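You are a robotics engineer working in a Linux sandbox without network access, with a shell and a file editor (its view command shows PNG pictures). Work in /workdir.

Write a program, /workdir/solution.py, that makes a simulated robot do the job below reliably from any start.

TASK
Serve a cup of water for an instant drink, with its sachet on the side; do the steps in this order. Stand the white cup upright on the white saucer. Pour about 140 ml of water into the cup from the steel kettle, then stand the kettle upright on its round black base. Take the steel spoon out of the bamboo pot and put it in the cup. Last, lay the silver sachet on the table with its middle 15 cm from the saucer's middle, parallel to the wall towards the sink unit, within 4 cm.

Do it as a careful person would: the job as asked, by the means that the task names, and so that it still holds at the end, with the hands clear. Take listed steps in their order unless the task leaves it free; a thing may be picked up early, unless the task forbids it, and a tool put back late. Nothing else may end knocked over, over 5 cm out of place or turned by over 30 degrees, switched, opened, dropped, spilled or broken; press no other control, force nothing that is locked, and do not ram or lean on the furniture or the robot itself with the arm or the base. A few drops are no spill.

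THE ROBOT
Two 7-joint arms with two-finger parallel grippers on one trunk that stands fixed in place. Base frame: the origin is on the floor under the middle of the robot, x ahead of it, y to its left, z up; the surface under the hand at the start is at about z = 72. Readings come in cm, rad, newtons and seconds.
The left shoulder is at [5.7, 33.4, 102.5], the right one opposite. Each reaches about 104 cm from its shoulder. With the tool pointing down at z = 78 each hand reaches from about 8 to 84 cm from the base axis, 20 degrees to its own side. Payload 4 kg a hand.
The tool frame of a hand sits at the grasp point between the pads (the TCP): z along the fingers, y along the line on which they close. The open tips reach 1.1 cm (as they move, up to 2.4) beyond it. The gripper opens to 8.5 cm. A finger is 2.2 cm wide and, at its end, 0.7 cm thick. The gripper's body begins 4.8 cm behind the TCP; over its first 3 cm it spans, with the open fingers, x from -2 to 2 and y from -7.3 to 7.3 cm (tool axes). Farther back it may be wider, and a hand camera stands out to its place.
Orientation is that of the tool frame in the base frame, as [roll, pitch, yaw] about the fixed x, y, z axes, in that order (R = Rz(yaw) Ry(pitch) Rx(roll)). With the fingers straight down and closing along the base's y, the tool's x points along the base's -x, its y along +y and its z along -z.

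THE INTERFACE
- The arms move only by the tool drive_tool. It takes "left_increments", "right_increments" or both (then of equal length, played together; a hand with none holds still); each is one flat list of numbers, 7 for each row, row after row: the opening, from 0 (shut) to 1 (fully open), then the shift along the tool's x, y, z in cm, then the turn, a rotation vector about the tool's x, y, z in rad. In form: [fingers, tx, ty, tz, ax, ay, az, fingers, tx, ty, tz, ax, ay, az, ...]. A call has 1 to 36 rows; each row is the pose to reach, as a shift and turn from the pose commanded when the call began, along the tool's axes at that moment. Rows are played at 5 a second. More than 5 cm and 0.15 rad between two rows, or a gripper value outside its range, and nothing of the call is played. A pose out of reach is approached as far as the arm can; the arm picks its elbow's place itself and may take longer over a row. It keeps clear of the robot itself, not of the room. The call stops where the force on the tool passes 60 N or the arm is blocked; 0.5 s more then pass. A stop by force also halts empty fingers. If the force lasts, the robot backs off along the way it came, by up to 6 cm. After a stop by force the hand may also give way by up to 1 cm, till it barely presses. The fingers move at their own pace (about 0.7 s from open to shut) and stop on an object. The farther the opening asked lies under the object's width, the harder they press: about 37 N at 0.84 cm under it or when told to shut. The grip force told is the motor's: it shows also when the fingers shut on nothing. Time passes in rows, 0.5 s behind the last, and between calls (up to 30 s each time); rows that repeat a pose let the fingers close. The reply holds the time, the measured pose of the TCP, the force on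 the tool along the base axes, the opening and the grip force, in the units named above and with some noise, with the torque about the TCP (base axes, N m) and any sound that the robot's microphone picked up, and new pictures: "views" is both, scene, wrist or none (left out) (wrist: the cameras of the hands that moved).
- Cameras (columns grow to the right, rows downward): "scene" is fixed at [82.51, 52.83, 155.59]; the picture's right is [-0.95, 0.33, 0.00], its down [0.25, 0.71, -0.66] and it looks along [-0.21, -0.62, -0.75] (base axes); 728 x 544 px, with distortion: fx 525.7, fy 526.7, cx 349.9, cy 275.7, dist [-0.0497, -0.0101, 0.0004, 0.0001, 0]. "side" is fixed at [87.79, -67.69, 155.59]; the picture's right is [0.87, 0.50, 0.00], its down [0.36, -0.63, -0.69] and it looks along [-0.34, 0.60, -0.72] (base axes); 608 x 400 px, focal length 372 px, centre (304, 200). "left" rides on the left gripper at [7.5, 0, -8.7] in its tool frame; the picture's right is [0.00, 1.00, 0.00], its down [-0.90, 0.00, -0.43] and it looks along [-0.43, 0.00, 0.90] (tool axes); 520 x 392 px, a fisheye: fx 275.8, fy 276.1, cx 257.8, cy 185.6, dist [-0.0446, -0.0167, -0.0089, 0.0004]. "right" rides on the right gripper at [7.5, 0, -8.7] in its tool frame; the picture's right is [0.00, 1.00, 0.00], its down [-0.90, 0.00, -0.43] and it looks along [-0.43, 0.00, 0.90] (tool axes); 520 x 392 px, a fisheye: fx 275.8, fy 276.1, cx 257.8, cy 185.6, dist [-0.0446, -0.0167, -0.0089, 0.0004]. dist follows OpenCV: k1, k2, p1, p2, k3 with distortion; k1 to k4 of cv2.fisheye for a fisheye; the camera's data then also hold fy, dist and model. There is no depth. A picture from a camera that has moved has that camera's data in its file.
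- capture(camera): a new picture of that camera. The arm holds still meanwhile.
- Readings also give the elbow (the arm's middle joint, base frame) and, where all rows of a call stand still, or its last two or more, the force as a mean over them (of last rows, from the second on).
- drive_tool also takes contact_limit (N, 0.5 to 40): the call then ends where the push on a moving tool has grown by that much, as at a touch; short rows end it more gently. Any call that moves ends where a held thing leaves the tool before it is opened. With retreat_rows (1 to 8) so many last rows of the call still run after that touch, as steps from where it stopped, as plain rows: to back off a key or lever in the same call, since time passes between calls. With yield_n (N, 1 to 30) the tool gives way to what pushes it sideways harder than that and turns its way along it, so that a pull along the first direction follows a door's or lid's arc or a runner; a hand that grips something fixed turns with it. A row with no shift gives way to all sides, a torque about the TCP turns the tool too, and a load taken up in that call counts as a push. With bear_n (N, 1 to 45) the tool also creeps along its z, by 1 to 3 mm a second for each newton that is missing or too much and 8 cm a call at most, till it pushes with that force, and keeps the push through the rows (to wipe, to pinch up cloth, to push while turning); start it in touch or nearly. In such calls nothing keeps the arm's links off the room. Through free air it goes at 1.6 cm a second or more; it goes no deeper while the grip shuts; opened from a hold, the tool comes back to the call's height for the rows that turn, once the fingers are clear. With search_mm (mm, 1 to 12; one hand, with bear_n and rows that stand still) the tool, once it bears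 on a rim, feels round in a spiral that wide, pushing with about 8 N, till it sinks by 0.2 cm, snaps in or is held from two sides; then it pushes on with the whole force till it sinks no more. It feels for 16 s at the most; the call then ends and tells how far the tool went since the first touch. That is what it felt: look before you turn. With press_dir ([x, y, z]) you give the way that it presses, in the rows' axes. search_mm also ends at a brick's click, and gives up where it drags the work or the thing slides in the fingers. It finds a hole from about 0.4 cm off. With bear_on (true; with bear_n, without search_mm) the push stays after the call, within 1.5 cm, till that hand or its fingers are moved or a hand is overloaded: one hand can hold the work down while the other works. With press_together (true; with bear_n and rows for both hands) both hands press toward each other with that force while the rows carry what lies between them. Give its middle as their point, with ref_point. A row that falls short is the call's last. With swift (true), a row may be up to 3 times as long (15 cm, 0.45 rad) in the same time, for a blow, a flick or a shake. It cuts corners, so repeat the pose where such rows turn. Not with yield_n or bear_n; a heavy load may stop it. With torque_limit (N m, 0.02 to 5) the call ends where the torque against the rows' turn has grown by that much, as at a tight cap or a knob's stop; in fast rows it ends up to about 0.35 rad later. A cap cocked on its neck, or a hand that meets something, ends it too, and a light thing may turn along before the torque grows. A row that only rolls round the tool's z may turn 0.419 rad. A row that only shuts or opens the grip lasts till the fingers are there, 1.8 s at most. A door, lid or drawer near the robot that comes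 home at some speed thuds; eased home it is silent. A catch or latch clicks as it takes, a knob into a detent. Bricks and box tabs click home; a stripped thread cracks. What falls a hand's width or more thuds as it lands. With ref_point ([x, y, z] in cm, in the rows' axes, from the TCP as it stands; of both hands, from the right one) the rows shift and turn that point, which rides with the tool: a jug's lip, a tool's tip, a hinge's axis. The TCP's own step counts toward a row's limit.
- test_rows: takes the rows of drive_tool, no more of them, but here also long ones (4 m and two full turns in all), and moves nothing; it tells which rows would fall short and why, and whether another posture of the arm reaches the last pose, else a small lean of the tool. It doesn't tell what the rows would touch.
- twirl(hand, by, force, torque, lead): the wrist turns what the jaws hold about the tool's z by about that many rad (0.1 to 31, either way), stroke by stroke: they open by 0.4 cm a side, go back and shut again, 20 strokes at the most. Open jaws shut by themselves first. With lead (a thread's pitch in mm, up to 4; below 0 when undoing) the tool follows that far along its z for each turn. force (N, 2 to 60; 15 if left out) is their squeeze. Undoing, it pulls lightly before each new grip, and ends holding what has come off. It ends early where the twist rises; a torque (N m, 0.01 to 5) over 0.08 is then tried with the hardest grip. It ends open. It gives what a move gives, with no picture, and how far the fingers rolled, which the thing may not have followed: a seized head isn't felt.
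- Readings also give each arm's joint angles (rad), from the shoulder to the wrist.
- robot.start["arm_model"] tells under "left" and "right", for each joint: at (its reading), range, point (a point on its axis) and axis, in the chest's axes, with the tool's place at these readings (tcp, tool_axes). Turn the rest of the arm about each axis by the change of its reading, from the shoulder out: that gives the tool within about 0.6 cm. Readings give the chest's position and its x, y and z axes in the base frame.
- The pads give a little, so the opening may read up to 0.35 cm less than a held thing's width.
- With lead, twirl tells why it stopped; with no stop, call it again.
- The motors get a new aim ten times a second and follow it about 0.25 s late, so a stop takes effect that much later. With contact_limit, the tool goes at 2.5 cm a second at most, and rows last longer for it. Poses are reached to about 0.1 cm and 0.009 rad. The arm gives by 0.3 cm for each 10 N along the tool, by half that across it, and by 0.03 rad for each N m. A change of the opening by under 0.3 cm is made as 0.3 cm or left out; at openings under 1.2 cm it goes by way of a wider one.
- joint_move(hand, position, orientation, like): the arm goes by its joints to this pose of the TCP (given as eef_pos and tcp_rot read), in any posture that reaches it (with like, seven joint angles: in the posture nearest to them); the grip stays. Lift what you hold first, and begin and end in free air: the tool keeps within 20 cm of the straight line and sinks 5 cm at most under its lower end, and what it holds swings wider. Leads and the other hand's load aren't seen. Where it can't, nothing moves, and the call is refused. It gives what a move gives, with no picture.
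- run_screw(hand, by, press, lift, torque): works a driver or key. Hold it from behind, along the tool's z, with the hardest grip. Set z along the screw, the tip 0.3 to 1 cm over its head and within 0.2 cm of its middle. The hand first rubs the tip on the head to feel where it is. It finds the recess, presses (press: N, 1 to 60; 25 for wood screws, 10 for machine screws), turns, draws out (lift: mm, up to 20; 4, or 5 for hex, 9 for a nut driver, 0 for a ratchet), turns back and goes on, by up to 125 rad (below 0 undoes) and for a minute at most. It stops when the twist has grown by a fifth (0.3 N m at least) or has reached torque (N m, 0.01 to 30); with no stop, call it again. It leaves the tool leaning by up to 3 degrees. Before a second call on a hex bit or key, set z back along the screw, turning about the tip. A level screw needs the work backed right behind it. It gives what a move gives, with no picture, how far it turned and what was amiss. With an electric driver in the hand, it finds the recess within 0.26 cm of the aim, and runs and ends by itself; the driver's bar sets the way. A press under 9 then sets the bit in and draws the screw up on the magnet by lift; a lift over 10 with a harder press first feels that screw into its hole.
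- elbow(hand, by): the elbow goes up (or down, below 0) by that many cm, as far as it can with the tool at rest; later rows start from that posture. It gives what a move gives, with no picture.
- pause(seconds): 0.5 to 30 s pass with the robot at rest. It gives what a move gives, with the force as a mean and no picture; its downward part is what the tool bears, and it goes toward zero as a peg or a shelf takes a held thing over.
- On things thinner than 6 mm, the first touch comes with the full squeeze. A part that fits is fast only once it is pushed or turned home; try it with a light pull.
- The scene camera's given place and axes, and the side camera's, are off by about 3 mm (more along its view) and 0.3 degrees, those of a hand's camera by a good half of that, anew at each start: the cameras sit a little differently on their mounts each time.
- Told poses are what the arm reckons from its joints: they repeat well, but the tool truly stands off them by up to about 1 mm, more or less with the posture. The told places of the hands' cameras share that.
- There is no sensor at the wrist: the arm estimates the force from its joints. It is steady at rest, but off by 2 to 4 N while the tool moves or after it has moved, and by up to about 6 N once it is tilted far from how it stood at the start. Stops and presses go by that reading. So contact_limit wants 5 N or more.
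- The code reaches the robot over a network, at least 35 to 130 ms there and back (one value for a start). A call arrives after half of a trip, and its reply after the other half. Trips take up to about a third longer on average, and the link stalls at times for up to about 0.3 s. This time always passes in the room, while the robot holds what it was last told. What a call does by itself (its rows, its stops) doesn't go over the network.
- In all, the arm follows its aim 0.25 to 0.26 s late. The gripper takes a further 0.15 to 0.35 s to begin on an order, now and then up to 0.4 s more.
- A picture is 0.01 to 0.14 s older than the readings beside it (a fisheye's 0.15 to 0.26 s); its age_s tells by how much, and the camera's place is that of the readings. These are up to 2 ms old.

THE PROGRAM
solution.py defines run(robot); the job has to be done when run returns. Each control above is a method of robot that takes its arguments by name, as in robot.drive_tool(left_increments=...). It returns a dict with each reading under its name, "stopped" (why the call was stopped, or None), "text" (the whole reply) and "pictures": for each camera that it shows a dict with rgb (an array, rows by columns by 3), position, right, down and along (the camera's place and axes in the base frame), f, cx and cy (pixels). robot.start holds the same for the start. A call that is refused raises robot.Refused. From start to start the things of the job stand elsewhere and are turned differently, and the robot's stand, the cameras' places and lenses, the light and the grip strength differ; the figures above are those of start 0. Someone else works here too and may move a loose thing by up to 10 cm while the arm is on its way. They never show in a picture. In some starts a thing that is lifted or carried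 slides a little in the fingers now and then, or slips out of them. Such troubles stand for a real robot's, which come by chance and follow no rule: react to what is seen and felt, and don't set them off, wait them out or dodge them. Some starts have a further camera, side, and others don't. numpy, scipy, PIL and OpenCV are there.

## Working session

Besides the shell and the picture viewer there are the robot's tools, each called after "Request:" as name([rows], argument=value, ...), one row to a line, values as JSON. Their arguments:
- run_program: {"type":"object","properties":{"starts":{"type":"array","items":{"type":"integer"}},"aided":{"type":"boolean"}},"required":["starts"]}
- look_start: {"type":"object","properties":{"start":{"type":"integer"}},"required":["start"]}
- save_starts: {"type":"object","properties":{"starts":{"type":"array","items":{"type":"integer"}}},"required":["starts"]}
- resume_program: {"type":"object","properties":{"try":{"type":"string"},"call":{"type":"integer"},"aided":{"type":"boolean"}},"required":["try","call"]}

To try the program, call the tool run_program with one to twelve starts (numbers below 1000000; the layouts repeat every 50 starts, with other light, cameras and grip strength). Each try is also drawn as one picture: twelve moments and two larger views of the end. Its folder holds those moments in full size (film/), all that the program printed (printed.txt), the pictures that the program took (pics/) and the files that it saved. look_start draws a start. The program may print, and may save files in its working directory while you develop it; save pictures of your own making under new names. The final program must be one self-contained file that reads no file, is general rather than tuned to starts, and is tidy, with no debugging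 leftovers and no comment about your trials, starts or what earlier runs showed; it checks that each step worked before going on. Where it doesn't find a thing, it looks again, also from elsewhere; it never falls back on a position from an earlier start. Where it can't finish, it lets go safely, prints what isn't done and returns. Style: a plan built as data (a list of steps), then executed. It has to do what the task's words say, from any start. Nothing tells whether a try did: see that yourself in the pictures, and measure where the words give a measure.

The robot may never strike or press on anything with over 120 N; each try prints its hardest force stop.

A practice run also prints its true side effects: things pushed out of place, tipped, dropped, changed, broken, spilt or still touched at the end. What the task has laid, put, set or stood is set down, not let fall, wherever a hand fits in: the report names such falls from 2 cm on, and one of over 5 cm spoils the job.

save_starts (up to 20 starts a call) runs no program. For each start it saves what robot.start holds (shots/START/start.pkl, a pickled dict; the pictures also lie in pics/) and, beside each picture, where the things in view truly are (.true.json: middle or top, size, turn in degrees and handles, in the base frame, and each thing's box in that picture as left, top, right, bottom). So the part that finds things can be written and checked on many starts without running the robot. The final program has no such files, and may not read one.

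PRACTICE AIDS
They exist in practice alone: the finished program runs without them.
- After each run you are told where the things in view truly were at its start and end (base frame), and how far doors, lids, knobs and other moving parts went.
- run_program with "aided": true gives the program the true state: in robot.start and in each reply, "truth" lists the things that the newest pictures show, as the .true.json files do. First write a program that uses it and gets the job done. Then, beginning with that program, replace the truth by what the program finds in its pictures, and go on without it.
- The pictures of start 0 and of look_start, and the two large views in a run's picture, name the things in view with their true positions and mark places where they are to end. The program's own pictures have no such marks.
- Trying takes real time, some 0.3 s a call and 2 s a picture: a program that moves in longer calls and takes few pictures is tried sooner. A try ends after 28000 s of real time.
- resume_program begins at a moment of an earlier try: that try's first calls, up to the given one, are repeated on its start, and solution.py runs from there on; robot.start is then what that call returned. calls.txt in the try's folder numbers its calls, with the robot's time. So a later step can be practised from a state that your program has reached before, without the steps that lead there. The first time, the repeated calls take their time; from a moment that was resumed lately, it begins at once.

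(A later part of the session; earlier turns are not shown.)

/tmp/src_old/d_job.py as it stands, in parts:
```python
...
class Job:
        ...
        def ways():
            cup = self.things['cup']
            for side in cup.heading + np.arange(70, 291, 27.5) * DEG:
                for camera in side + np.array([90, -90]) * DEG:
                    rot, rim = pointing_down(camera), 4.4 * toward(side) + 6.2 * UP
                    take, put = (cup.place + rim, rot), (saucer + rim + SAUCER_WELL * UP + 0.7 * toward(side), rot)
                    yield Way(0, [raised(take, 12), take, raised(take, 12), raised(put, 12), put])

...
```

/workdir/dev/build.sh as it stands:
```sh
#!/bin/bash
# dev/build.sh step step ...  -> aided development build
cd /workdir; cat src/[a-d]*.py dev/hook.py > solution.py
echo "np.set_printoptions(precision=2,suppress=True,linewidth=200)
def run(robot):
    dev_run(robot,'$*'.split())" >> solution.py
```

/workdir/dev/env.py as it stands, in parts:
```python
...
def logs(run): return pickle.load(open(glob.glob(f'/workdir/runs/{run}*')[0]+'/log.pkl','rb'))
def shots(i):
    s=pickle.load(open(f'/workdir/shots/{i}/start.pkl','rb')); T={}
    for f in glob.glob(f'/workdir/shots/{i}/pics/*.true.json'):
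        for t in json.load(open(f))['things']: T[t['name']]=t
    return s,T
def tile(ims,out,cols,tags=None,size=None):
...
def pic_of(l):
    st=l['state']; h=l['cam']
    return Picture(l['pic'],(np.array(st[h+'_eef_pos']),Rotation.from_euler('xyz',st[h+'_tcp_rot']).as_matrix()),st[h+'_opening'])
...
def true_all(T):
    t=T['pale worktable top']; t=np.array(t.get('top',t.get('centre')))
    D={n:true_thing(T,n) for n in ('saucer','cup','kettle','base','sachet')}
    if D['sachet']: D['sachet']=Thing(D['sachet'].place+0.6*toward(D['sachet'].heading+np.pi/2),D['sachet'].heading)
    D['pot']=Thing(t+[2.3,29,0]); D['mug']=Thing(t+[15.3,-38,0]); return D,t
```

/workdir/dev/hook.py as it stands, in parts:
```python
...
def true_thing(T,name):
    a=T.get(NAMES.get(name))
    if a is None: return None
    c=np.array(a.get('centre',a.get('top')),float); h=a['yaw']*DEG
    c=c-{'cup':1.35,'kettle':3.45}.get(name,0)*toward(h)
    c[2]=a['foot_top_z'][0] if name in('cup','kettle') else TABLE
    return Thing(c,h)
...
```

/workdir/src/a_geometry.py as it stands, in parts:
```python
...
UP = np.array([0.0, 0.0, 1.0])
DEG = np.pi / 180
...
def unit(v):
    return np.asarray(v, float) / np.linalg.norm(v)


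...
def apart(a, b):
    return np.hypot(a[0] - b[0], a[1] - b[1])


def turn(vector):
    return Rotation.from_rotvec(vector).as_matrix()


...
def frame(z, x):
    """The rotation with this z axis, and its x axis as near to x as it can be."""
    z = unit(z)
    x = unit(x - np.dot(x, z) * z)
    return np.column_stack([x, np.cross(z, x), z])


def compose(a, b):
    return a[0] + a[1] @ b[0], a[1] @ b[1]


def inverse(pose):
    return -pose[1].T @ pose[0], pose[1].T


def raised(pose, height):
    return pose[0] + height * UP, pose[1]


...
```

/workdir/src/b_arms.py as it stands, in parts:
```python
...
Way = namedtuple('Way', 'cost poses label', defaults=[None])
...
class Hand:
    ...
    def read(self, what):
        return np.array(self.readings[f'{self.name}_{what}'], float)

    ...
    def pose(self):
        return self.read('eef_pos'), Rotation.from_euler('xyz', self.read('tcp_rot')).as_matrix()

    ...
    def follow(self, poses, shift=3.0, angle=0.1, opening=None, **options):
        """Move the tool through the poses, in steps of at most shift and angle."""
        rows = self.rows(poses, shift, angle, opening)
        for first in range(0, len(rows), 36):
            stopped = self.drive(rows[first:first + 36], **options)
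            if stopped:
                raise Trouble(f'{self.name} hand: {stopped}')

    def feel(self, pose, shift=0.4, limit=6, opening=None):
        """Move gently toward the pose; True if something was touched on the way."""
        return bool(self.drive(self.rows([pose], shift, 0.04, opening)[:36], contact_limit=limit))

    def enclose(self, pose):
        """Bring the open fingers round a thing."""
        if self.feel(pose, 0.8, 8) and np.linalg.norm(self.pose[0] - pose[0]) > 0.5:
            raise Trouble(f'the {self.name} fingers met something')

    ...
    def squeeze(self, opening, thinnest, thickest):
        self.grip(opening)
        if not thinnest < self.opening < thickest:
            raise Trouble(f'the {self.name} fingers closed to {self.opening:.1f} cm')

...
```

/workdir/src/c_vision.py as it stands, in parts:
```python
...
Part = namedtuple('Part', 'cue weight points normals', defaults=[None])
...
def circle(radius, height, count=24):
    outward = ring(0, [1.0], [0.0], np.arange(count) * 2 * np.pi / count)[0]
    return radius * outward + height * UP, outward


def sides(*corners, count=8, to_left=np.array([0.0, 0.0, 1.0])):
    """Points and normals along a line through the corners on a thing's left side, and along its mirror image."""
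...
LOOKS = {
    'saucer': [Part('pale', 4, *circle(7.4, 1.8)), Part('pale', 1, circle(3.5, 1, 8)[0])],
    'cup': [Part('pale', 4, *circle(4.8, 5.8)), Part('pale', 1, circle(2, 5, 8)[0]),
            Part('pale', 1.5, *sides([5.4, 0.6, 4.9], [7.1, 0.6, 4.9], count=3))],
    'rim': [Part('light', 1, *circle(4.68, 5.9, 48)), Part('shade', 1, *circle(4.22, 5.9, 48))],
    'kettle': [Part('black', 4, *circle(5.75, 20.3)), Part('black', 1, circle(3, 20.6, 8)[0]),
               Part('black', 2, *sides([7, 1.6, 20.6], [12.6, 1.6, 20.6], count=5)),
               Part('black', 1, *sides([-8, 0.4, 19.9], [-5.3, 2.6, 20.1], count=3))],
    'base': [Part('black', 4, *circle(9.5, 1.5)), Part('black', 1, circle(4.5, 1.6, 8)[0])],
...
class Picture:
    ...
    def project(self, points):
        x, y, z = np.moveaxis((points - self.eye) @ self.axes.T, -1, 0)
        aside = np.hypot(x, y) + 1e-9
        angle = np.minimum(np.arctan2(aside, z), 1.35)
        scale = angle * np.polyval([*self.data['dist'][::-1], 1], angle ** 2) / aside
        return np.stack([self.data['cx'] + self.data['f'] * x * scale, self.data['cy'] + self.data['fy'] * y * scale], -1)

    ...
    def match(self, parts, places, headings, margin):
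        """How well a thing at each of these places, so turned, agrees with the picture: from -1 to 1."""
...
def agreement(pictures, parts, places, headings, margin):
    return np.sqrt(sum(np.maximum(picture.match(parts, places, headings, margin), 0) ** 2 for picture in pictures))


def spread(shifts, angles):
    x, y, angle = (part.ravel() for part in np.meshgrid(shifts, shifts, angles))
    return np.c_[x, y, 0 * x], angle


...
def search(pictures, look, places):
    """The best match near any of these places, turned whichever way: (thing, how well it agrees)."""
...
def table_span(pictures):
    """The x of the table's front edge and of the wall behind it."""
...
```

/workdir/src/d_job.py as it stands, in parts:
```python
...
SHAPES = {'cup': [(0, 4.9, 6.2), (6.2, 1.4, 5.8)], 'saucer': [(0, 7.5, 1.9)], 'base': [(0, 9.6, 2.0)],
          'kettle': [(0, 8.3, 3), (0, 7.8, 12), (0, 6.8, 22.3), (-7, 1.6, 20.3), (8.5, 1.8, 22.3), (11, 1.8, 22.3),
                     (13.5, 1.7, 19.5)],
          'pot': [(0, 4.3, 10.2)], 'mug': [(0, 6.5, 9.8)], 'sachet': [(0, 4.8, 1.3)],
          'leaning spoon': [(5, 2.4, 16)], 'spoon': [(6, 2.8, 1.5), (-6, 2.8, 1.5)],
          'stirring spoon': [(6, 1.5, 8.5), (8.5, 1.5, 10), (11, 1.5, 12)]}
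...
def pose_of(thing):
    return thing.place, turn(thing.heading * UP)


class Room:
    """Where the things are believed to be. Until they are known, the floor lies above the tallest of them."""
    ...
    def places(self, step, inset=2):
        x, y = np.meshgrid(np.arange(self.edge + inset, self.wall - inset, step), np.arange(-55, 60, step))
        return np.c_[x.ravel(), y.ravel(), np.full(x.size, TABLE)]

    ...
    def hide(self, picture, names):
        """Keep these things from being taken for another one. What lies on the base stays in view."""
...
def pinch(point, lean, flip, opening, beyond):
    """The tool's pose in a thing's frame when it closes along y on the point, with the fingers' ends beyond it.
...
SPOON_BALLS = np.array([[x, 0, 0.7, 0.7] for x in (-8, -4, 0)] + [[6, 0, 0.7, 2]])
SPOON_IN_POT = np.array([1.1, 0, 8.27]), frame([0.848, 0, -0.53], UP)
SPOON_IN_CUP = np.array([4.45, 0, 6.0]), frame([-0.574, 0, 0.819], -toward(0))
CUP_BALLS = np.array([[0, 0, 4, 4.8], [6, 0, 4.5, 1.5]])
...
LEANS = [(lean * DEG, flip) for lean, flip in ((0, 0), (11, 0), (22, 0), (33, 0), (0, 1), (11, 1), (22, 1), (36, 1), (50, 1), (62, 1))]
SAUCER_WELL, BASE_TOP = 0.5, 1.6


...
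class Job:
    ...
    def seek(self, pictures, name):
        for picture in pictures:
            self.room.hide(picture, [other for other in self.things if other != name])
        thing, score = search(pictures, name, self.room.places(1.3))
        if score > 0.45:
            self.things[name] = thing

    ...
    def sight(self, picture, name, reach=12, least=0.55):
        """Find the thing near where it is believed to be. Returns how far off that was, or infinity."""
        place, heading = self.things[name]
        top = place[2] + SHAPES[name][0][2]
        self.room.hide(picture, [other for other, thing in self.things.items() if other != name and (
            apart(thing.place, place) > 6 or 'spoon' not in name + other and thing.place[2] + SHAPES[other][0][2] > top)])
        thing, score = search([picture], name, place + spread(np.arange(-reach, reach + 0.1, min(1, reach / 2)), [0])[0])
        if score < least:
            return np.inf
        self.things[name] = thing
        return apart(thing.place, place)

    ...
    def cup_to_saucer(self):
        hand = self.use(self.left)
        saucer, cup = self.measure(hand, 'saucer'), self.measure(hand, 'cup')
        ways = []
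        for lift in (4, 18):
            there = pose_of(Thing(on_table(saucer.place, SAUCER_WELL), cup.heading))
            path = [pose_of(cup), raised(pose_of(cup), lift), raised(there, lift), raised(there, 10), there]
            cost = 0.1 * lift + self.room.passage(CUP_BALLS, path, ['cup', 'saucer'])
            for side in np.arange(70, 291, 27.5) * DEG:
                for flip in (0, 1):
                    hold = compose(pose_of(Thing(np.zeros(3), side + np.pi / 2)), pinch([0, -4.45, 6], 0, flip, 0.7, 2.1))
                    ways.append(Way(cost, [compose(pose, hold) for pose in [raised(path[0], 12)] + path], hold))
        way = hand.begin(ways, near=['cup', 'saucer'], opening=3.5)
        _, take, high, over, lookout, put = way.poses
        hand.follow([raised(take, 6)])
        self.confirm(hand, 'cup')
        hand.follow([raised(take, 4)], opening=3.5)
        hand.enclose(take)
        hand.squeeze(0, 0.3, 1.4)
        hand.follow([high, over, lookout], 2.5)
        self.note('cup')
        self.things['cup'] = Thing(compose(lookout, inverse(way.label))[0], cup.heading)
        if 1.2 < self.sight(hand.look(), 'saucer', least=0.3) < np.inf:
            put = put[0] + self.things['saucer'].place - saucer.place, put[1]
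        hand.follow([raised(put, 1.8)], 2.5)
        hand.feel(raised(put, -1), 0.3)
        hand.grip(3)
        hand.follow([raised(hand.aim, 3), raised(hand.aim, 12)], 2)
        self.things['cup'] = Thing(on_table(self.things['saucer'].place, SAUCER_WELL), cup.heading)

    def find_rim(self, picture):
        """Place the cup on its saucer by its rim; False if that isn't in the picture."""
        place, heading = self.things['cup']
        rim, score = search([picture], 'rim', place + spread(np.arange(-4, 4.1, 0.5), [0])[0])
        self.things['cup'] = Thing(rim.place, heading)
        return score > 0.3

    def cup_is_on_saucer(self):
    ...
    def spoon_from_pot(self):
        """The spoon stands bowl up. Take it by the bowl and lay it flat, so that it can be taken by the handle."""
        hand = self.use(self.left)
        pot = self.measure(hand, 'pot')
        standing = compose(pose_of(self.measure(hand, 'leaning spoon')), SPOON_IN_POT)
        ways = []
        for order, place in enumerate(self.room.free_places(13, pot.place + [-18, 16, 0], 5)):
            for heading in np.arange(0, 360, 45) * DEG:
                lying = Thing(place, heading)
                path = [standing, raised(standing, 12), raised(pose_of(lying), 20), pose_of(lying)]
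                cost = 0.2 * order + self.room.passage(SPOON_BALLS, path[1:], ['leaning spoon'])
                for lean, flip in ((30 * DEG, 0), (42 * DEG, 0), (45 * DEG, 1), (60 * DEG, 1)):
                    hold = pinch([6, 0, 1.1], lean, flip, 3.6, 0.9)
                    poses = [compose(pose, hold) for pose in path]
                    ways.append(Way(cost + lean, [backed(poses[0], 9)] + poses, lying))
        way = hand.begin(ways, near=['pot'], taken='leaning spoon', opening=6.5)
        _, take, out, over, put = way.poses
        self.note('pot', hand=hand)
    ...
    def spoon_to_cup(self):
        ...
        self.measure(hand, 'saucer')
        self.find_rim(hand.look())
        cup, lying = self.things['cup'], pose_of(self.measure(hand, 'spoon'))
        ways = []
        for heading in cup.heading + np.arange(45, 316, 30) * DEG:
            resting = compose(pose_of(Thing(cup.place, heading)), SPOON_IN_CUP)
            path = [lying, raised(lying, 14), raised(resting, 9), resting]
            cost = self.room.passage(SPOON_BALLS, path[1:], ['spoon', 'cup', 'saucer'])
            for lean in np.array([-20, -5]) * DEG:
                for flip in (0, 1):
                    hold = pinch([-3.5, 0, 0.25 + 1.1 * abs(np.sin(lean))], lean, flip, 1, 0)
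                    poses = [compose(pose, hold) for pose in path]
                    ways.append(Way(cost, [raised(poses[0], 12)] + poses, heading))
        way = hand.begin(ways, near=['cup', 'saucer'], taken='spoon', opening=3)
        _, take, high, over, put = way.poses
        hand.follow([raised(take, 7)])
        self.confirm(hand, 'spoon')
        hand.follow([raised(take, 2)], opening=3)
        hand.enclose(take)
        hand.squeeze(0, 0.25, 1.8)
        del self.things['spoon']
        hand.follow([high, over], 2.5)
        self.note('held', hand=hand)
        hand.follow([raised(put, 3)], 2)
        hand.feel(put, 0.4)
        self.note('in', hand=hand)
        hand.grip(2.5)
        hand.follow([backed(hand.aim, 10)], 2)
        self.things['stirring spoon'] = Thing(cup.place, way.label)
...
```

```bash
cd /workdir && cat > /tmp/v.py <<'E'
exec(open('/workdir/dev/env.py').read())
L=logs(sys.argv[1]); idx=eval(sys.argv[2]) if len(sys.argv)>2 else range(len(L)); idx=[i for i in idx if i<len(L)]
cols=int(sys.argv[3]) if len(sys.argv)>3 else 5
w=min(520,1560//cols)
tile([L[i]['pic']['rgb'] for i in idx],'/tmp/v.png',cols,['%d %s'%(i,L[i]['tag']) for i in idx],(w,w*392//520))
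E
cp /tmp/v.py dev/v.py; python3 dev/v.py 024_start4 'range(40)' 6; tail -12 runs/024_start4/trace.txt | cut -c1-220
```

```text
154.1 spoon_to_cup l captu p[48.39, 5.34, 87.47] F[0.3, -2.2, -0.7] M[0.49, 0.05, 0.09] g8.51/0 taken
157.3 spoon_to_cup l drive p[54.04, 27.63, 87.04] F[1.4, -1.9, 0.8] M[0.25, 0.31, 0.05] g8.51/0 
158.1 spoon_to_cup l drive p[54.05, 27.63, 87.03] F[1.0, -2.3, 0.2] M[0.36, 0.27, 0.04] g8.51/0 
158.1 spoon_to_cup l captu p[54.05, 27.63, 87.03] F[1.0, -2.3, 0.2] M[0.36, 0.27, 0.04] g8.51/0 taken
161.5 spoon_to_cup l drive p[61.21, 26.87, 86.75] F[1.6, -2.8, -0.9] M[0.45, 0.37, -0.05] g8.51/0 
162.2 spoon_to_cup l drive p[61.2, 26.85, 86.74] F[1.2, -2.7, -0.5] M[0.43, 0.31, -0.05] g8.51/0 
163.2 spoon_to_cup l drive p[61.26, 26.84, 81.75] F[1.0, -1.2, -0.9] M[0.35, 0.25, -0.11] g8.51/0 
163.2 spoon_to_cup l captu p[61.26, 26.84, 81.75] F[1.0, -1.2, -0.9] M[0.35, 0.25, -0.11] g8.51/0 taken
164.9 spoon_to_cup l drive p[61.25, 26.82, 76.73] F[0.5, -2.1, 0.8] M[0.42, 0.21, 0.14] g3.04/0 
166.2 spoon_to_cup l drive p[61.24, 26.82, 74.75] F[1.1, -0.8, 0.2] M[0.07, 0.2, 0.04] g3.04/0 
167.6 spoon_to_cup l drive p[61.25, 26.81, 74.78] F[0.8, -0.9, 0.3] M[0.08, 0.18, 0.05] g1.31/27 
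170.5 spoon_to_cup l drive p[56.22, 15.09, 90.05] F[-1.1, -2.6, 1.6] M[0.52, -0.05, -0.02] g0.00/21  | stopped in row 13 (left hand): the held thing left the tool; the commanded pose is now the measured one
```

View /tmp/v.png

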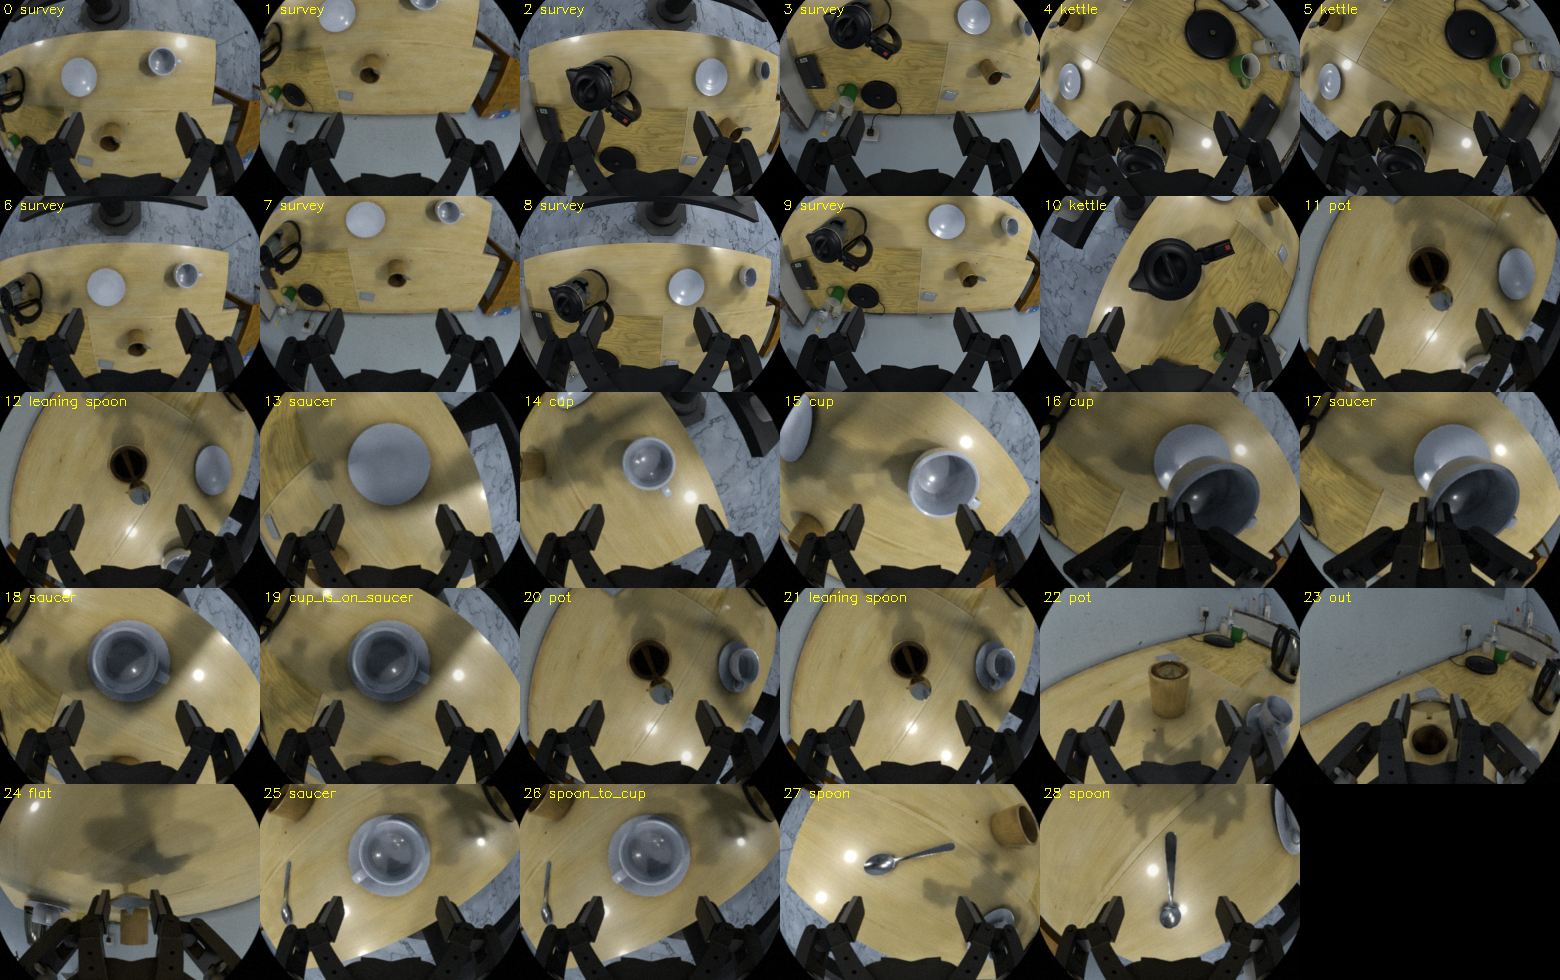

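```bash
cd /workdir && export OMP_NUM_THREADS=1; cat > /tmp/t.py <<'E'
exec(open('/workdir/dev/env.py').read())
L=logs('024_start4'); print(L[27]['truth']['spoon'])
ims=[]
for run,i in (('024_start4',25),('024_start4',27),('024_start4',28),('024_start4',24)):
    l=logs(run)[i]; p=pic_of(l); c=np.array(l['truth']['spoon']['centre']); u,v=p.project(c).astype(int); r=75
    im=np.pad(l['pic']['rgb'],((r,r),(r,r),(0,0)))[v:v+2*r,u:u+2*r]; ims.append(im)
tile(ims,'/tmp/v.png',4,None,(390,390))
class J(Job):
    def __init__(s): s.room=Room(); s.things=s.room.things
j=J(); pics=[pic_of(l) for l in L[:4]]; j.room.edge,j.room.wall=table_span(pics); print(j.room.edge,j.room.wall)
for name in ('mug', 'saucer', 'cup', 'base', 'kettle', 'pot', 'sachet'):
    j.seek(pics,name); print(name,j.things.get(name),agreement(pics,LOOKS[name],j.things[name].place[None],np.array([j.things[name].heading]),0.45))
t=true_thing(L[2]['truth'],'kettle'); print(t,[p.match(LOOKS['kettle'],t.place[None],np.array([t.heading]),0.45) for p in pics])
E
python3 /tmp/t.py; cat dev/vtest.py
```

```text
{'name': 'spoon', 'centre': [58.0, 29.8, 72.7], 'size': [17.6, 3.8, 1.4], 'yaw': 134.0, 'tilt': 7, 'foot_top_z': [71.7, 73.6]}
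35.0 110.0
mug Thing(place=array([ 89.42, -51.22,  72.  ]), heading=np.float64(0.0)) [1.03]
saucer Thing(place=array([52.43,  2.99, 72.  ]), heading=np.float64(0.0)) [1.79]
cup Thing(place=array([46.75, 32.95, 72.  ]), heading=np.float64(1.5807963267948963)) [1.07]
base Thing(place=array([ 57.2 , -44.91,  72.  ]), heading=np.float64(0.0)) [0.86]
kettle Thing(place=array([ 74.88, -31.33,  72.  ]), heading=np.float64(-2.240194490192345)) [0.61]
pot Thing(place=array([74.9 , 15.02, 72.  ]), heading=np.float64(0.0)) [1.44]
sachet Thing(place=array([94.09, -0.4 , 72.  ]), heading=np.float64(2.8857932657906433)) [1.1]
Thing(place=array([ 53.12, -36.26,  72.  ]), heading=0.9250245035569946) [array([0.01]), array([0.]), array([0.15]), array([0.14])]
exec(open('dev/env.py').read())
from collections import defaultdict
S=defaultdict(list)
for s in (102,107,116,122,126,134,140,113,128,136,144,105):
    L=logs(f'022_start{s}'); D,t=true_all(shots(s%50)[1]); D['leaning spoon']=Thing(D['pot'].place,142*DEG)
    over=[pic_of(l) for l in L if l['tag']=='over']; t0=time.process_time()
    job=Job.__new__(Job); job.room=Room(); job.things=job.room.things
    job.room.edge,job.room.wall=table_span(over); out='%d'%s
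    _s=search
    def spy(*a):
        global last; last=_s(*a); return last
    search=spy
    for n in ('mug', 'saucer', 'cup', 'base', 'kettle', 'pot', 'sachet'):
        job.seek(over,n); out+=' %s %.1f/%.2f'%(n[:3],apart(last[0].place,D[n].place),last[1])
    job.things['leaning spoon']=job.things['pot']
    for n in D:
        for l in L:
            if l['tag']=={'leaning spoon':'pot'}.get(n,n):
                job.sight(pic_of(l),n); b,sc=last; dh=wrap(b.heading-D[n].heading) if n not in ROUND else 0
                S[n].append([*(b.place-D[n].place)[:2],(wrap(2*dh)/2 if n=='sachet' else dh)/DEG,sc])
    search=_s
    print(out,'cpu %.1f'%(time.process_time()-t0))
for n,v in S.items():
    v=np.array(v); print(n,'mean',v.mean(0),'sd',v.std(0),'max',np.abs(v).max(0)[:3],'min score %.2f'%v[:,3].min())
```

View /tmp/v.png

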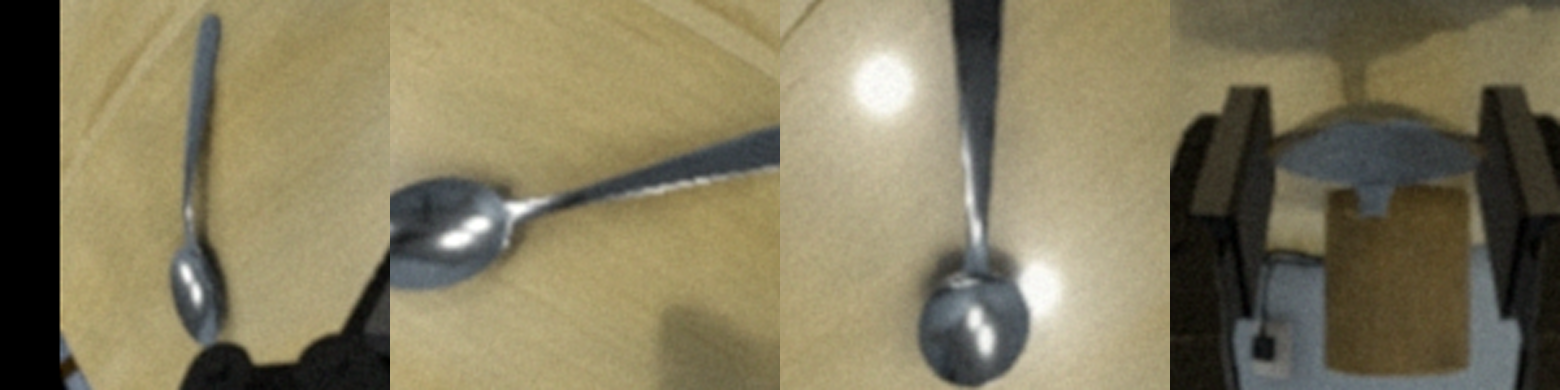

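```bash
cd /workdir && export OMP_NUM_THREADS=1; cat > /tmp/t.py <<'E'
exec(open('/workdir/dev/env.py').read())
ims=[]
for run,i in (('024_start4',19),('024_start4',26),('024_start1',13),('024_start1',26)):
    l=logs(run)[i]; p=pic_of(l); c=true_thing(l['truth'],'cup'); s=true_thing(l['truth'],'saucer')
    r,sc=search([p],'rim',c.place+spread(np.arange(-4,4.1,.5),[0])[0]); print(l['tag'],c.place,r.place,sc,[p.match([q],c.place[None],np.zeros(1),0.2) for q in LOOKS['rim']],search([p],'saucer',s.place[None]))
    u,v=p.project(c.place+4*UP).astype(int); R=100
    im=cv2.resize(np.pad(l['pic']['rgb'],((R,R),(R,R),(0,0)))[v:v+2*R,u:u+2*R],None,fx=2,fy=2,interpolation=cv2.INTER_CUBIC)
    for q in LOOKS['rim']:
        for a in (p.project(c.place+q.points[::2])-[u-R,v-R]+.5)*2: im[int(a[1]),int(a[0])]=(255,0,0)
    ims.append(im)
    ims.append(np.dstack([cv2.resize(np.pad(p.cues['pale'],R)[v:v+2*R,u:u+2*R],None,fx=2,fy=2)*127+128]*3))
tile(ims[::2]+ims[1::2],'/tmp/v.png',4,None)
E
python3 /tmp/t.py
```

```text
cup_is_on_saucer [52.64  2.46 72.5 ] [52.54  2.55 72.5 ] 0.16522154211997986 [array([0.45]), array([0.24])] (Thing(place=array([52.43,  3.04, 72.  ]), heading=np.float64(0.0)), np.float64(0.8045945167541504))
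spoon_to_cup [52.64  2.46 72.5 ] [52.72  2.38 72.5 ] 0.2509100139141083 [array([0.37]), array([0.44])] (Thing(place=array([52.66,  2.83, 72.  ]), heading=np.float64(0.0)), np.float64(0.9352964043617249))
cup_is_on_saucer [41.87 -7.66 72.4 ] [41.87 -7.75 72.4 ] 0.24116010963916779 [array([0.57]), array([0.56])] (Thing(place=array([42.55, -7.81, 72.  ]), heading=np.float64(0.0)), np.float64(0.895205307006836))
spoon_to_cup [41.87 -7.66 72.4 ] [41.87 -7.74 72.4 ] 0.23020434752106667 [array([0.56]), array([0.54])] (Thing(place=array([42.58, -7.8 , 72.  ]), heading=np.float64(0.0)), np.float64(0.9039708137512207))
```

View /tmp/v.png

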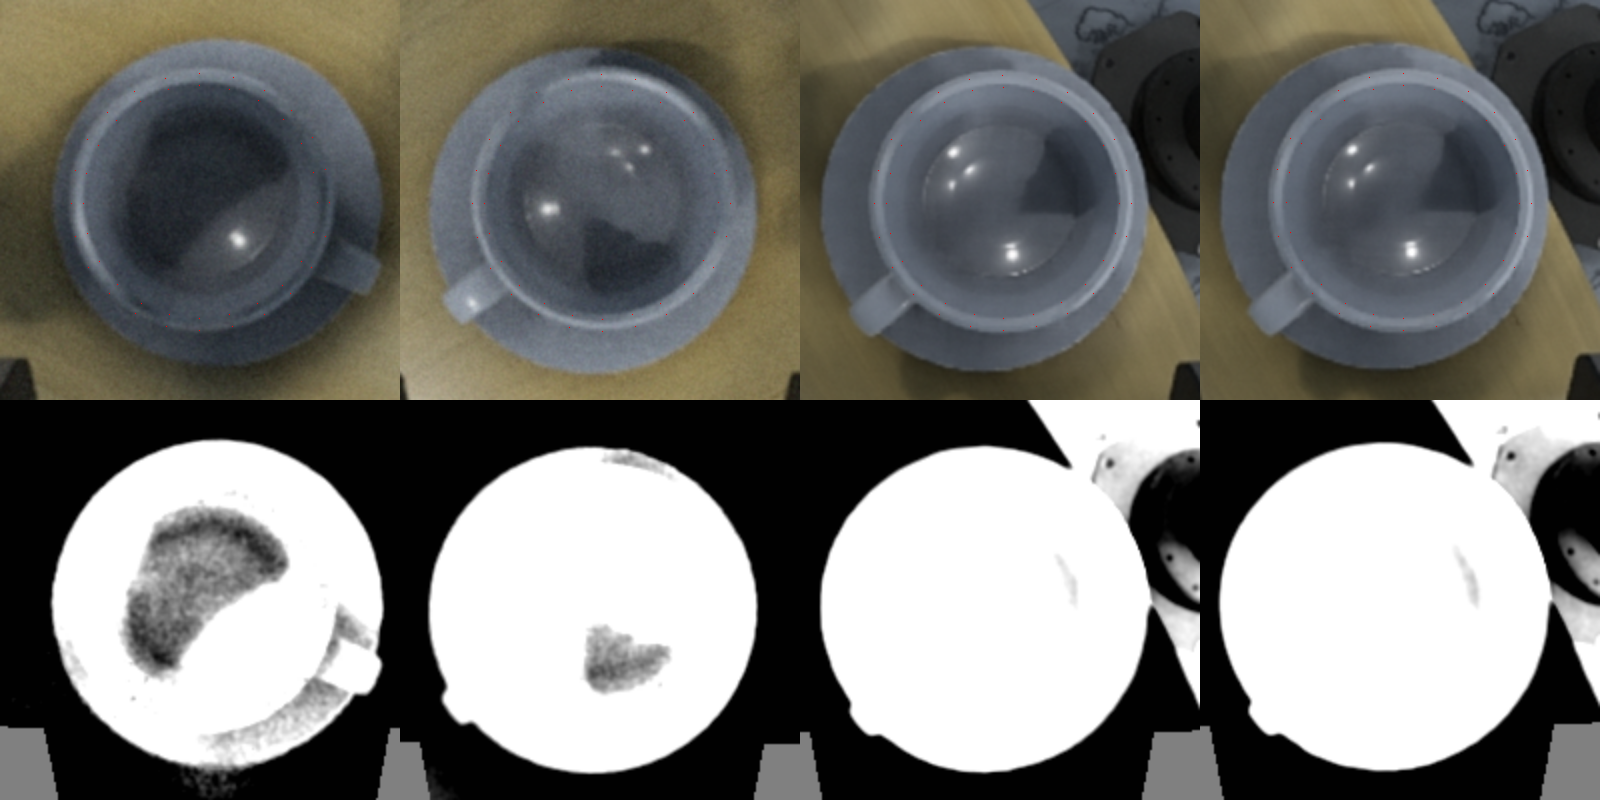

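```bash
cd /workdir && python3 - <<'E'
s=open('src/c_vision.py').read()
s=s.replace("""    'rim': [Part('light', 1, *circle(4.68, 5.9, 48)), Part('shade', 1, *circle(4.22, 5.9, 48))],
""","""    'rim': [Part('light', 2, circle(4.45, 5.9, 48)[0]), Part('shade', 1, circle(3.98, 5.9, 48)[0]),
            Part('shade', 1, circle(4.92, 5.9, 48)[0])],
""")
open('src/c_vision.py','w').write(s)
s=open('src/d_job.py').read()
s=s.replace("('mug', 'saucer', 'cup', 'base', 'kettle', 'pot', 'sachet')","('mug', 'saucer', 'cup', 'kettle', 'base', 'pot', 'sachet')")
s=s.replace("""        top = place[2] + SHAPES[name][0][2]
        self.room.hide(picture, [other for other, thing in self.things.items() if other != name and (
            apart(thing.place, place) > 6 or 'spoon' not in name + other and thing.place[2] + SHAPES[other][0][2] > top)])
""","""        self.room.hide(picture, [other for other, thing in self.things.items() if apart(thing.place, place) > 6])
""")
s=s.replace("np.arange(-4, 4.1, 0.5)","np.arange(-4, 4.1, 0.25)").replace("return score > 0.3\n","return score > 0.22\n")
s=s.replace("""        _, take, high, over, lookout, put = way.poses
""","""        _, take, high, over, lookout, put = way.poses
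        put = compose(put, (0.6 * unit(-inverse(way.label)[0] * [0, 1, 0]) * -1 * -1, np.eye(3)))
""")
s=s.replace("""0.6 * unit(-inverse(way.label)[0] * [0, 1, 0]) * -1 * -1""","""CUP_SWING * unit(inverse(way.label)[0] * [0, 1, 0])""")
s=s.replace("SAUCER_WELL, BASE_TOP = 0.5, 1.6","SAUCER_WELL, BASE_TOP = 0.5, 1.6\nCUP_SWING = 0.6  # how far the cup's foot swings toward fingers that pinch its sloping wall")
s=s.replace("""SPOON_IN_POT = np.array([1.1, 0, 8.27]), frame([0.848, 0, -0.53], UP)""","""SPOON_IN_POT = np.array([1.1, 0, 8.27]), frame([0.848, 0, -0.53], UP)
SPOON_LYING = np.array([0, 0, -0.6]), turn([0, -6 * DEG, 0])  # with the handle's end down on the table""")
s=s.replace("path = [standing, raised(standing, 12), raised(pose_of(lying), 20), pose_of(lying)]","""flat = compose(pose_of(lying), SPOON_LYING)
                path = [standing, raised(standing, 12), raised(flat, 20), flat]""")
s=s.replace("""            for lean in np.array([-20, -5]) * DEG:
                for flip in (0, 1):
                    hold = pinch([-3.5, 0, 0.25 + 1.1 * abs(np.sin(lean))], lean, flip, 1, 0)
                    poses = [compose(pose, hold) for pose in path]
                    ways.append(Way(cost, [raised(poses[0], 12)] + poses, heading))
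""","""            for flip in (0, 1):
                poses = [compose(pose, pinch([-2.6, 0, 0], 0, flip, 1, 0)) for pose in path]
                ways.append(Way(cost, [raised(poses[0], 12)] + poses, heading))
""")
s=s.replace("""        hand.follow([raised(take, 2)], opening=3)
        hand.enclose(take)
        hand.squeeze(0, 0.25, 1.8)
""","""        hand.follow([raised(take, 2)], opening=2.6)
        hand.follow([raised(take, 0.8)], 0.6)
        hand.feel(raised(take, -0.4), 0.12, 5)
        print('touch',hand.pose[0][2]-take[0][2],hand.read('force'))
        hand.squeeze(0, 0.25, 1.8)
        print(hand.pose[0][2]-take[0][2],hand.read('force'),hand.opening)
""")
open('src/d_job.py','w').write(s)
E
sed -i "s/'cup', 'base', 'kettle'/'cup', 'kettle', 'base'/" dev/vtest.py; export OMP_NUM_THREADS=1; python3 dev/vtest.py; sed -i 's/,.5),\[0\]/,.25),[0]/' /tmp/t.py; python3 /tmp/t.py | cut -c1-130;  dev/build.sh survey cup_to_saucer cup_is_on_saucer spoon_from_pot spoon_to_cup spoon_is_in_cup crush
```

```text
102 mug 1.9/0.97 sau 0.4/0.83 cup 0.1/0.89 ket 30.7/0.63 bas 51.1/0.83 pot 0.1/1.50 sac 0.7/0.68 cpu 1.0
107 mug 1.9/1.33 sau 0.2/1.06 cup 0.2/0.86 ket 27.2/0.89 bas 43.6/0.72 pot 0.1/1.83 sac 0.2/1.12 cpu 0.9
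116 mug 1.5/1.18 sau 0.6/1.26 cup 0.3/1.15 ket 0.4/0.81 bas 0.1/0.79 pot 0.5/1.50 sac 0.1/1.22 cpu 1.0
122 mug 2.1/1.34 sau 0.4/1.10 cup 0.3/0.96 ket 0.1/0.81 bas 0.0/1.16 pot 0.2/1.84 sac 0.4/1.26 cpu 1.0
126 mug 1.5/1.16 sau 0.2/1.82 cup 0.3/0.84 ket 0.7/0.88 bas 0.5/0.98 pot 0.4/1.54 sac 0.3/1.08 cpu 1.0
134 mug 1.8/1.22 sau 0.2/1.71 cup 0.3/1.12 ket 0.4/0.88 bas 0.5/0.95 pot 0.3/1.56 sac 0.3/1.40 cpu 1.0
140 mug 1.5/1.09 sau 0.1/1.61 cup 0.1/1.16 ket 0.5/1.06 bas 0.2/0.97 pot 0.2/1.55 sac 0.6/0.85 cpu 0.9
113 mug 1.8/1.40 sau 0.2/1.60 cup 0.1/1.01 ket 0.5/1.01 bas 0.4/1.12 pot 0.3/1.51 sac 0.2/1.48 cpu 1.0
128 mug 1.7/1.16 sau 0.2/1.42 cup 0.2/1.12 ket 0.0/0.88 bas 0.4/1.08 pot 0.1/1.55 sac 0.1/1.38 cpu 1.0
136 mug 1.3/1.06 sau 0.6/1.61 cup 0.5/1.18 ket 0.6/0.91 bas 0.4/0.93 pot 0.7/1.54 sac 0.7/1.25 cpu 1.0
144 mug 1.6/1.18 sau 0.2/1.55 cup 0.2/1.23 ket 0.3/0.69 bas 0.6/0.80 pot 0.2/1.57 sac 0.2/1.20 cpu 1.0
105 mug 1.6/1.03 sau 0.1/1.83 cup 0.0/1.35 ket 0.1/0.85 bas 0.4/1.06 pot 0.3/1.60 sac 0.2/1.14 cpu 1.0
saucer mean [-0.01 -0.09  0.    0.99] sd [0.1  0.14 0.   0.03] max [0.19 0.46 0.  ] min score 0.90
cup mean [-0.04 -0.06  0.06  0.94] sd [0.09 0.14 1.08 0.03] max [0.26 0.42 2.7 ] min score 0.88
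kettle mean [2.54 0.81 9.56 0.76] sd [ 6.07  1.9  32.47  0.28] max [ 16.49   6.09 117.22] min score 0.13
base mean [-9.82 -2.58  0.    0.75] sd [22.11  6.07  0.    0.34] max [62.94 16.79  0.  ] min score 0.00
sachet mean [-0.04  0.13 -0.07  0.89] sd [0.11 0.12 0.37 0.14] max [0.3  0.34 0.73] min score 0.44
pot mean [-0.02 -0.02  0.    0.89] sd [0.12 0.12 0.   0.02] max [0.27 0.25 0.  ] min score 0.85
leaning spoon mean [-0.01  0.02 -0.72  0.78] sd [0.12 0.11 0.48 0.06] max [0.29 0.2  2.07] min score 0.69
cup_is_on_saucer [52.64  2.46 72.5 ] [52.54  2.53 72.5 ] 0.4036505799740553 [array([0.45]), array([0.09]), array([0.45])] (Thing(p
spoon_to_cup [52.64  2.46 72.5 ] [52.7   2.39 72.5 ] 0.5002425462007523 [array([0.61]), array([0.35]), array([0.15])] (Thing(place
cup_is_on_saucer [41.87 -7.66 72.4 ] [41.87 -7.73 72.4 ] 0.601837545633316 [array([0.84]), array([0.29]), array([0.38])] (Thing(pl
spoon_to_cup [41.87 -7.66 72.4 ] [41.87 -7.73 72.4 ] 0.5908074453473091 [array([0.82]), array([0.28]), array([0.37])] (Thing(place
```

Request:
run_program(starts=[4,1], aided=true)

```text
start 4: the program ran to its end; ended at 197 s after 123 calls; force stops 0; side effects: none; picture: runs/025_start4/film.png
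truly, at the start (base frame, cm): cup middle [46.8, 34.2, 75.0], turned 92.0 degrees; saucer middle [52.5, 3.0, 72.9], turned -90.0 degrees; electric kettle middle [55.2, -33.5, 82.9], turned 53.0 degrees; kettle base top [93.8, -36.9, 73.6], turned -9.0 degrees; spoon middle [73.7, 16.1, 79.9], turned 142.0 degrees; drink sachet middle [94.5, 0.2, 72.5], turned 166.0 degrees; pale worktable top top [72.7, -14.0, 72.0], turned -90.0 degrees; kettle switch middle [59.5, -27.8, 93.7], turned to 0.0 degrees (shut 0.0, open 14.0); kettle lid middle [53.0, -36.3, 92.6], turned to -0.0 degrees (shut 0.0, open 78.0); bamboo pot middle [75.0, 15.0, 77.0], turned -90.0 degrees
truly, at the end (base frame, cm): cup middle [51.8, 4.3, 75.5], turned 96.0 degrees; saucer middle [52.5, 3.0, 72.9], turned -90.0 degrees; electric kettle middle [55.2, -33.5, 82.9], turned 53.0 degrees; kettle base top [93.8, -36.9, 73.6], turned -9.0 degrees; spoon middle [56.1, 1.9, 78.2], turned 165.0 degrees; drink sachet middle [88.0, -7.3, 72.5], turned 166.0 degrees; pale worktable top top [72.7, -14.0, 72.0], turned -90.0 degrees; tear strip middle [87.0, -11.3, 72.5], turned 166.0 degrees; bamboo pot middle [75.0, 15.0, 77.0], turned -90.0 degrees; kettle switch middle [59.5, -27.8, 93.7], turned to 0.0 degrees (shut 0.0, open 14.0); kettle base middle [93.8, -36.9, 73.2], turned -9.0 degrees; kettle base cord middle [106.5, -33.5, 74.6]; kettle lid middle [53.0, -36.3, 92.6], turned to -0.0 degrees (shut 0.0, open 78.0); kettle plug middle [109.2, -42.0, 86.0], turned -90.0 degrees
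truly, parts that move: kettle switch turns from 0 (shut) to 14 (open) degrees: 0 at the start, 0 to 0 on the way, 0 at the end; kettle lid turns from 0 (shut) to 78 (open) degrees: -0 at the start, -0 to -0 on the way, -0 at the end
  cup in tool [-0.   4.1  3.9] tilt 5 z [81.2, 88.6] g0.72/27
  see#11 saucer off 0.2 sc 0.57 err 0.2 0
  pot in tool [ 2.6  0.1 15.8] tilt 122 z [72.1, 87.8] g8.51/0
  out in tool [2.6 0.  6.7] tilt 122 z [84.1, 99.8] g3.83/26
  flat in tool [2.6 0.1 6.7] tilt 6 z [72.8, 76.2] g3.83/27
touch 0.025934207098359252 [ 1.9 -4.7  0.4]
0.07593420709835641 [ 2.3 -4.1  1.3] 1.15
  held in tool [-3.  -0.1  1.7] tilt 36 z [82.0, 93.8] g1.15/27
  in in tool [-3.  -0.1  1.7] tilt 36 z [72.9, 84.7] g1.15/27
  sachet in tool [-1.  -0.4  3.2] tilt 90 z [72.0, 72.9] g1.80/0
  sachet in tool [-1.  -0.4  3.2] tilt 90 z [72.0, 72.9] g1.80/0

start 1: the program ran to its end; ended at 112 s after 70 calls; force stops 0; side effects: none; picture: runs/025_start1/film.png
truly, at the start (base frame, cm): cup middle [54.5, 38.1, 75.0], turned 6.0 degrees; saucer middle [42.6, -7.7, 72.9], turned -90.0 degrees; electric kettle middle [47.4, -40.3, 82.9], turned -30.0 degrees; kettle base top [90.6, -21.6, 73.6], turned -114.0 degrees; spoon middle [73.7, 16.1, 79.9], turned 142.0 degrees; drink sachet middle [63.4, 0.7, 72.5], turned -41.0 degrees; pale worktable top top [72.7, -14.0, 72.0], turned -90.0 degrees; kettle lid middle [44.4, -38.6, 92.6], turned to -0.0 degrees (shut 0.0, open 78.0); kettle switch middle [53.6, -43.8, 93.7], turned to 0.0 degrees (shut 0.0, open 14.0)
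truly, at the end (base frame, cm): cup middle [44.0, -7.9, 75.5], turned 6.0 degrees; saucer middle [42.6, -7.7, 72.9], turned -90.0 degrees; electric kettle middle [47.4, -40.3, 82.9], turned -30.0 degrees; kettle base top [90.6, -21.6, 73.6], turned -114.0 degrees; spoon middle [60.8, 34.5, 72.7], turned 107.0 degrees; drink sachet middle [63.4, 0.7, 72.5], turned -41.0 degrees; pale worktable top top [72.7, -14.0, 72.0], turned -90.0 degrees; kettle lid middle [44.4, -38.6, 92.6], turned to -0.0 degrees (shut 0.0, open 78.0); kettle switch middle [53.6, -43.8, 93.7], turned to 0.0 degrees (shut 0.0, open 14.0); bamboo pot middle [75.0, 15.0, 77.0], turned -90.0 degrees; tear strip middle [66.1, 3.8, 72.5], turned -41.0 degrees
truly, parts that move: kettle lid turns from 0 (shut) to 78 (open) degrees: -0 at the start, -0 to -0 on the way, -0 at the end; kettle switch turns from 0 (shut) to 14 (open) degrees: 0 at the start, 0 to 0 on the way, 0 at the end
  cup in tool [ 0.1 -4.   3.8] tilt 5 z [81.4, 88.9] g0.68/26
  see#11 saucer off 0.2 sc 0.56 err 0.3 0
  pot in tool [ 2.5  0.1 15.7] tilt 122 z [72.1, 87.8] g8.51/0
  out in tool [2.5 0.  6.7] tilt 122 z [84.0, 99.8] g3.80/26
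TROUBLE in spoon_from_pot left hand: stopped in row 35 (left hand): the held thing left the tool; the commanded pose is now the measured one
```

```bash
cd /workdir && tail -5 runs/025_start1/trace.txt | cut -c1-200; python3 - <<'E'
s=open('src/c_vision.py').read()
s=s.replace("""    'kettle': [Part('black', 4, *circle(5.75, 20.3)), Part('black', 1, circle(3, 20.6, 8)[0]),
               Part('black', 2, *sides([7, 1.6, 20.6], [12.6, 1.6, 20.6], count=5)),
               Part('black', 1, *sides([-8, 0.4, 19.9], [-5.3, 2.6, 20.1], count=3))],""","""    'kettle': [Part('black', 3, *circle(5.75, 20.3)), Part('black', 0.5, circle(3, 20.6, 8)[0]),
               Part('black', 3.5, *sides([7, 1.6, 20.6], [12.6, 1.6, 20.6], count=5)),
               Part('black', 1.5, *sides([-8, 0.4, 19.9], [-5.3, 2.6, 20.1], count=3))],""")
s=s.replace("return np.sqrt(sum(np.maximum(picture.match(parts, places, headings, margin), 0) ** 2 for picture in pictures))","return sum(np.maximum(picture.match(parts, places, headings, margin), 0) ** 3 for picture in pictures) ** (1 / 3)")
open('src/c_vision.py','w').write(s)
E
cat > dev/ktest.py <<'E'
exec(open('dev/env.py').read())
runs=[f'022_start{s}' for s in (102,107,116,122,126,134,140,113,128,136,144,105)]+sys.argv[1:]
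for run in runs:
    L=logs(run); D,t=true_all(shots(int(run.split('start')[1])%50)[1])
    over=[pic_of(l) for l in L[:4]]; room=Room(); room.edge,room.wall=table_span(over); P=room.places(1.3); k=D['kettle'].place
    d=np.linalg.norm(P-k,axis=1); a=search(over,'kettle',P[d<4]); b=search(over,'kettle',P[d>8]); c=search(over,'kettle',P)
    print(run,'true %.2f false %.2f all %.2f'%(a[1],b[1],c[1]),b[0].place.round(),k.round(),round(D['kettle'].heading/DEG))
E
export OMP_NUM_THREADS=1; python3 dev/ktest.py 024_start4 024_start1
```

```text
100.8 pot l drive p[69.97, 18.97, 85.28] F[1.0, -0.9, -0.8] M[0.02, -0.03, 0.17] g6.54/0 
102.7 pot l drive p[69.94, 18.97, 85.28] F[0.8, -0.8, -0.7] M[0.02, -0.02, 0.17] g3.80/25 
104.5 pot l drive p[70.02, 18.91, 97.29] F[1.6, -2.0, -0.1] M[0.31, 0.1, 0.11] g3.80/26 
104.5 out l captu p[70.02, 18.91, 97.29] F[1.6, -2.0, -0.1] M[0.31, 0.1, 0.11] g3.80/26 taken
112.0 out l drive p[53.02, 34.86, 86.28] F[1.9, -1.2, 0.0] M[0.28, 0.18, 0.05] g2.09/2  | heard: thud | stopped in row 35 (left hand): the held thing left the tool; the commanded pose is now the measu
022_start102 true 0.28 false 0.41 all 0.41 [ 72. -11.  72.] [ 41. -30.  72.] 54
022_start107 true 0.19 false 0.45 all 0.45 [65. -9. 72.] [ 38. -29.  72.] 44
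022_start116 true 0.16 false 0.28 all 0.28 [79.  1. 72.] [ 43. -33.  72.] -15
022_start122 true 0.11 false 0.45 all 0.45 [70. -5. 72.] [ 40. -31.  72.] -149
022_start126 true 0.09 false 0.35 all 0.35 [76. -6. 72.] [ 53. -39.  72.] -106
022_start134 true 0.30 false 0.40 all 0.40 [78. -5. 72.] [ 48. -33.  72.] 57
022_start140 true 0.54 false 0.41 all 0.54 [71. -7. 72.] [ 51. -16.  72.] -59
022_start113 true 0.25 false 0.46 all 0.46 [ 66. -14.  72.] [ 52. -27.  72.] -170
022_start128 true 0.16 false 0.45 all 0.45 [73. -7. 72.] [ 49. -40.  72.] 59
022_start136 true 0.23 false 0.39 all 0.39 [71. -6. 72.] [ 54. -32.  72.] 173
022_start144 true 0.24 false 0.27 all 0.27 [78.  1. 72.] [ 61. -36.  72.] -139
022_start105 true 0.22 false 0.41 all 0.41 [68. -8. 72.] [ 44. -30.  72.] 64
024_start4 true 0.77 false 0.58 all 0.77 [ 75. -31.  72.] [ 53. -36.  72.] 53
024_start1 true 0.78 false 0.44 all 0.78 [ 73. -22.  72.] [ 44. -39.  72.] -30
```

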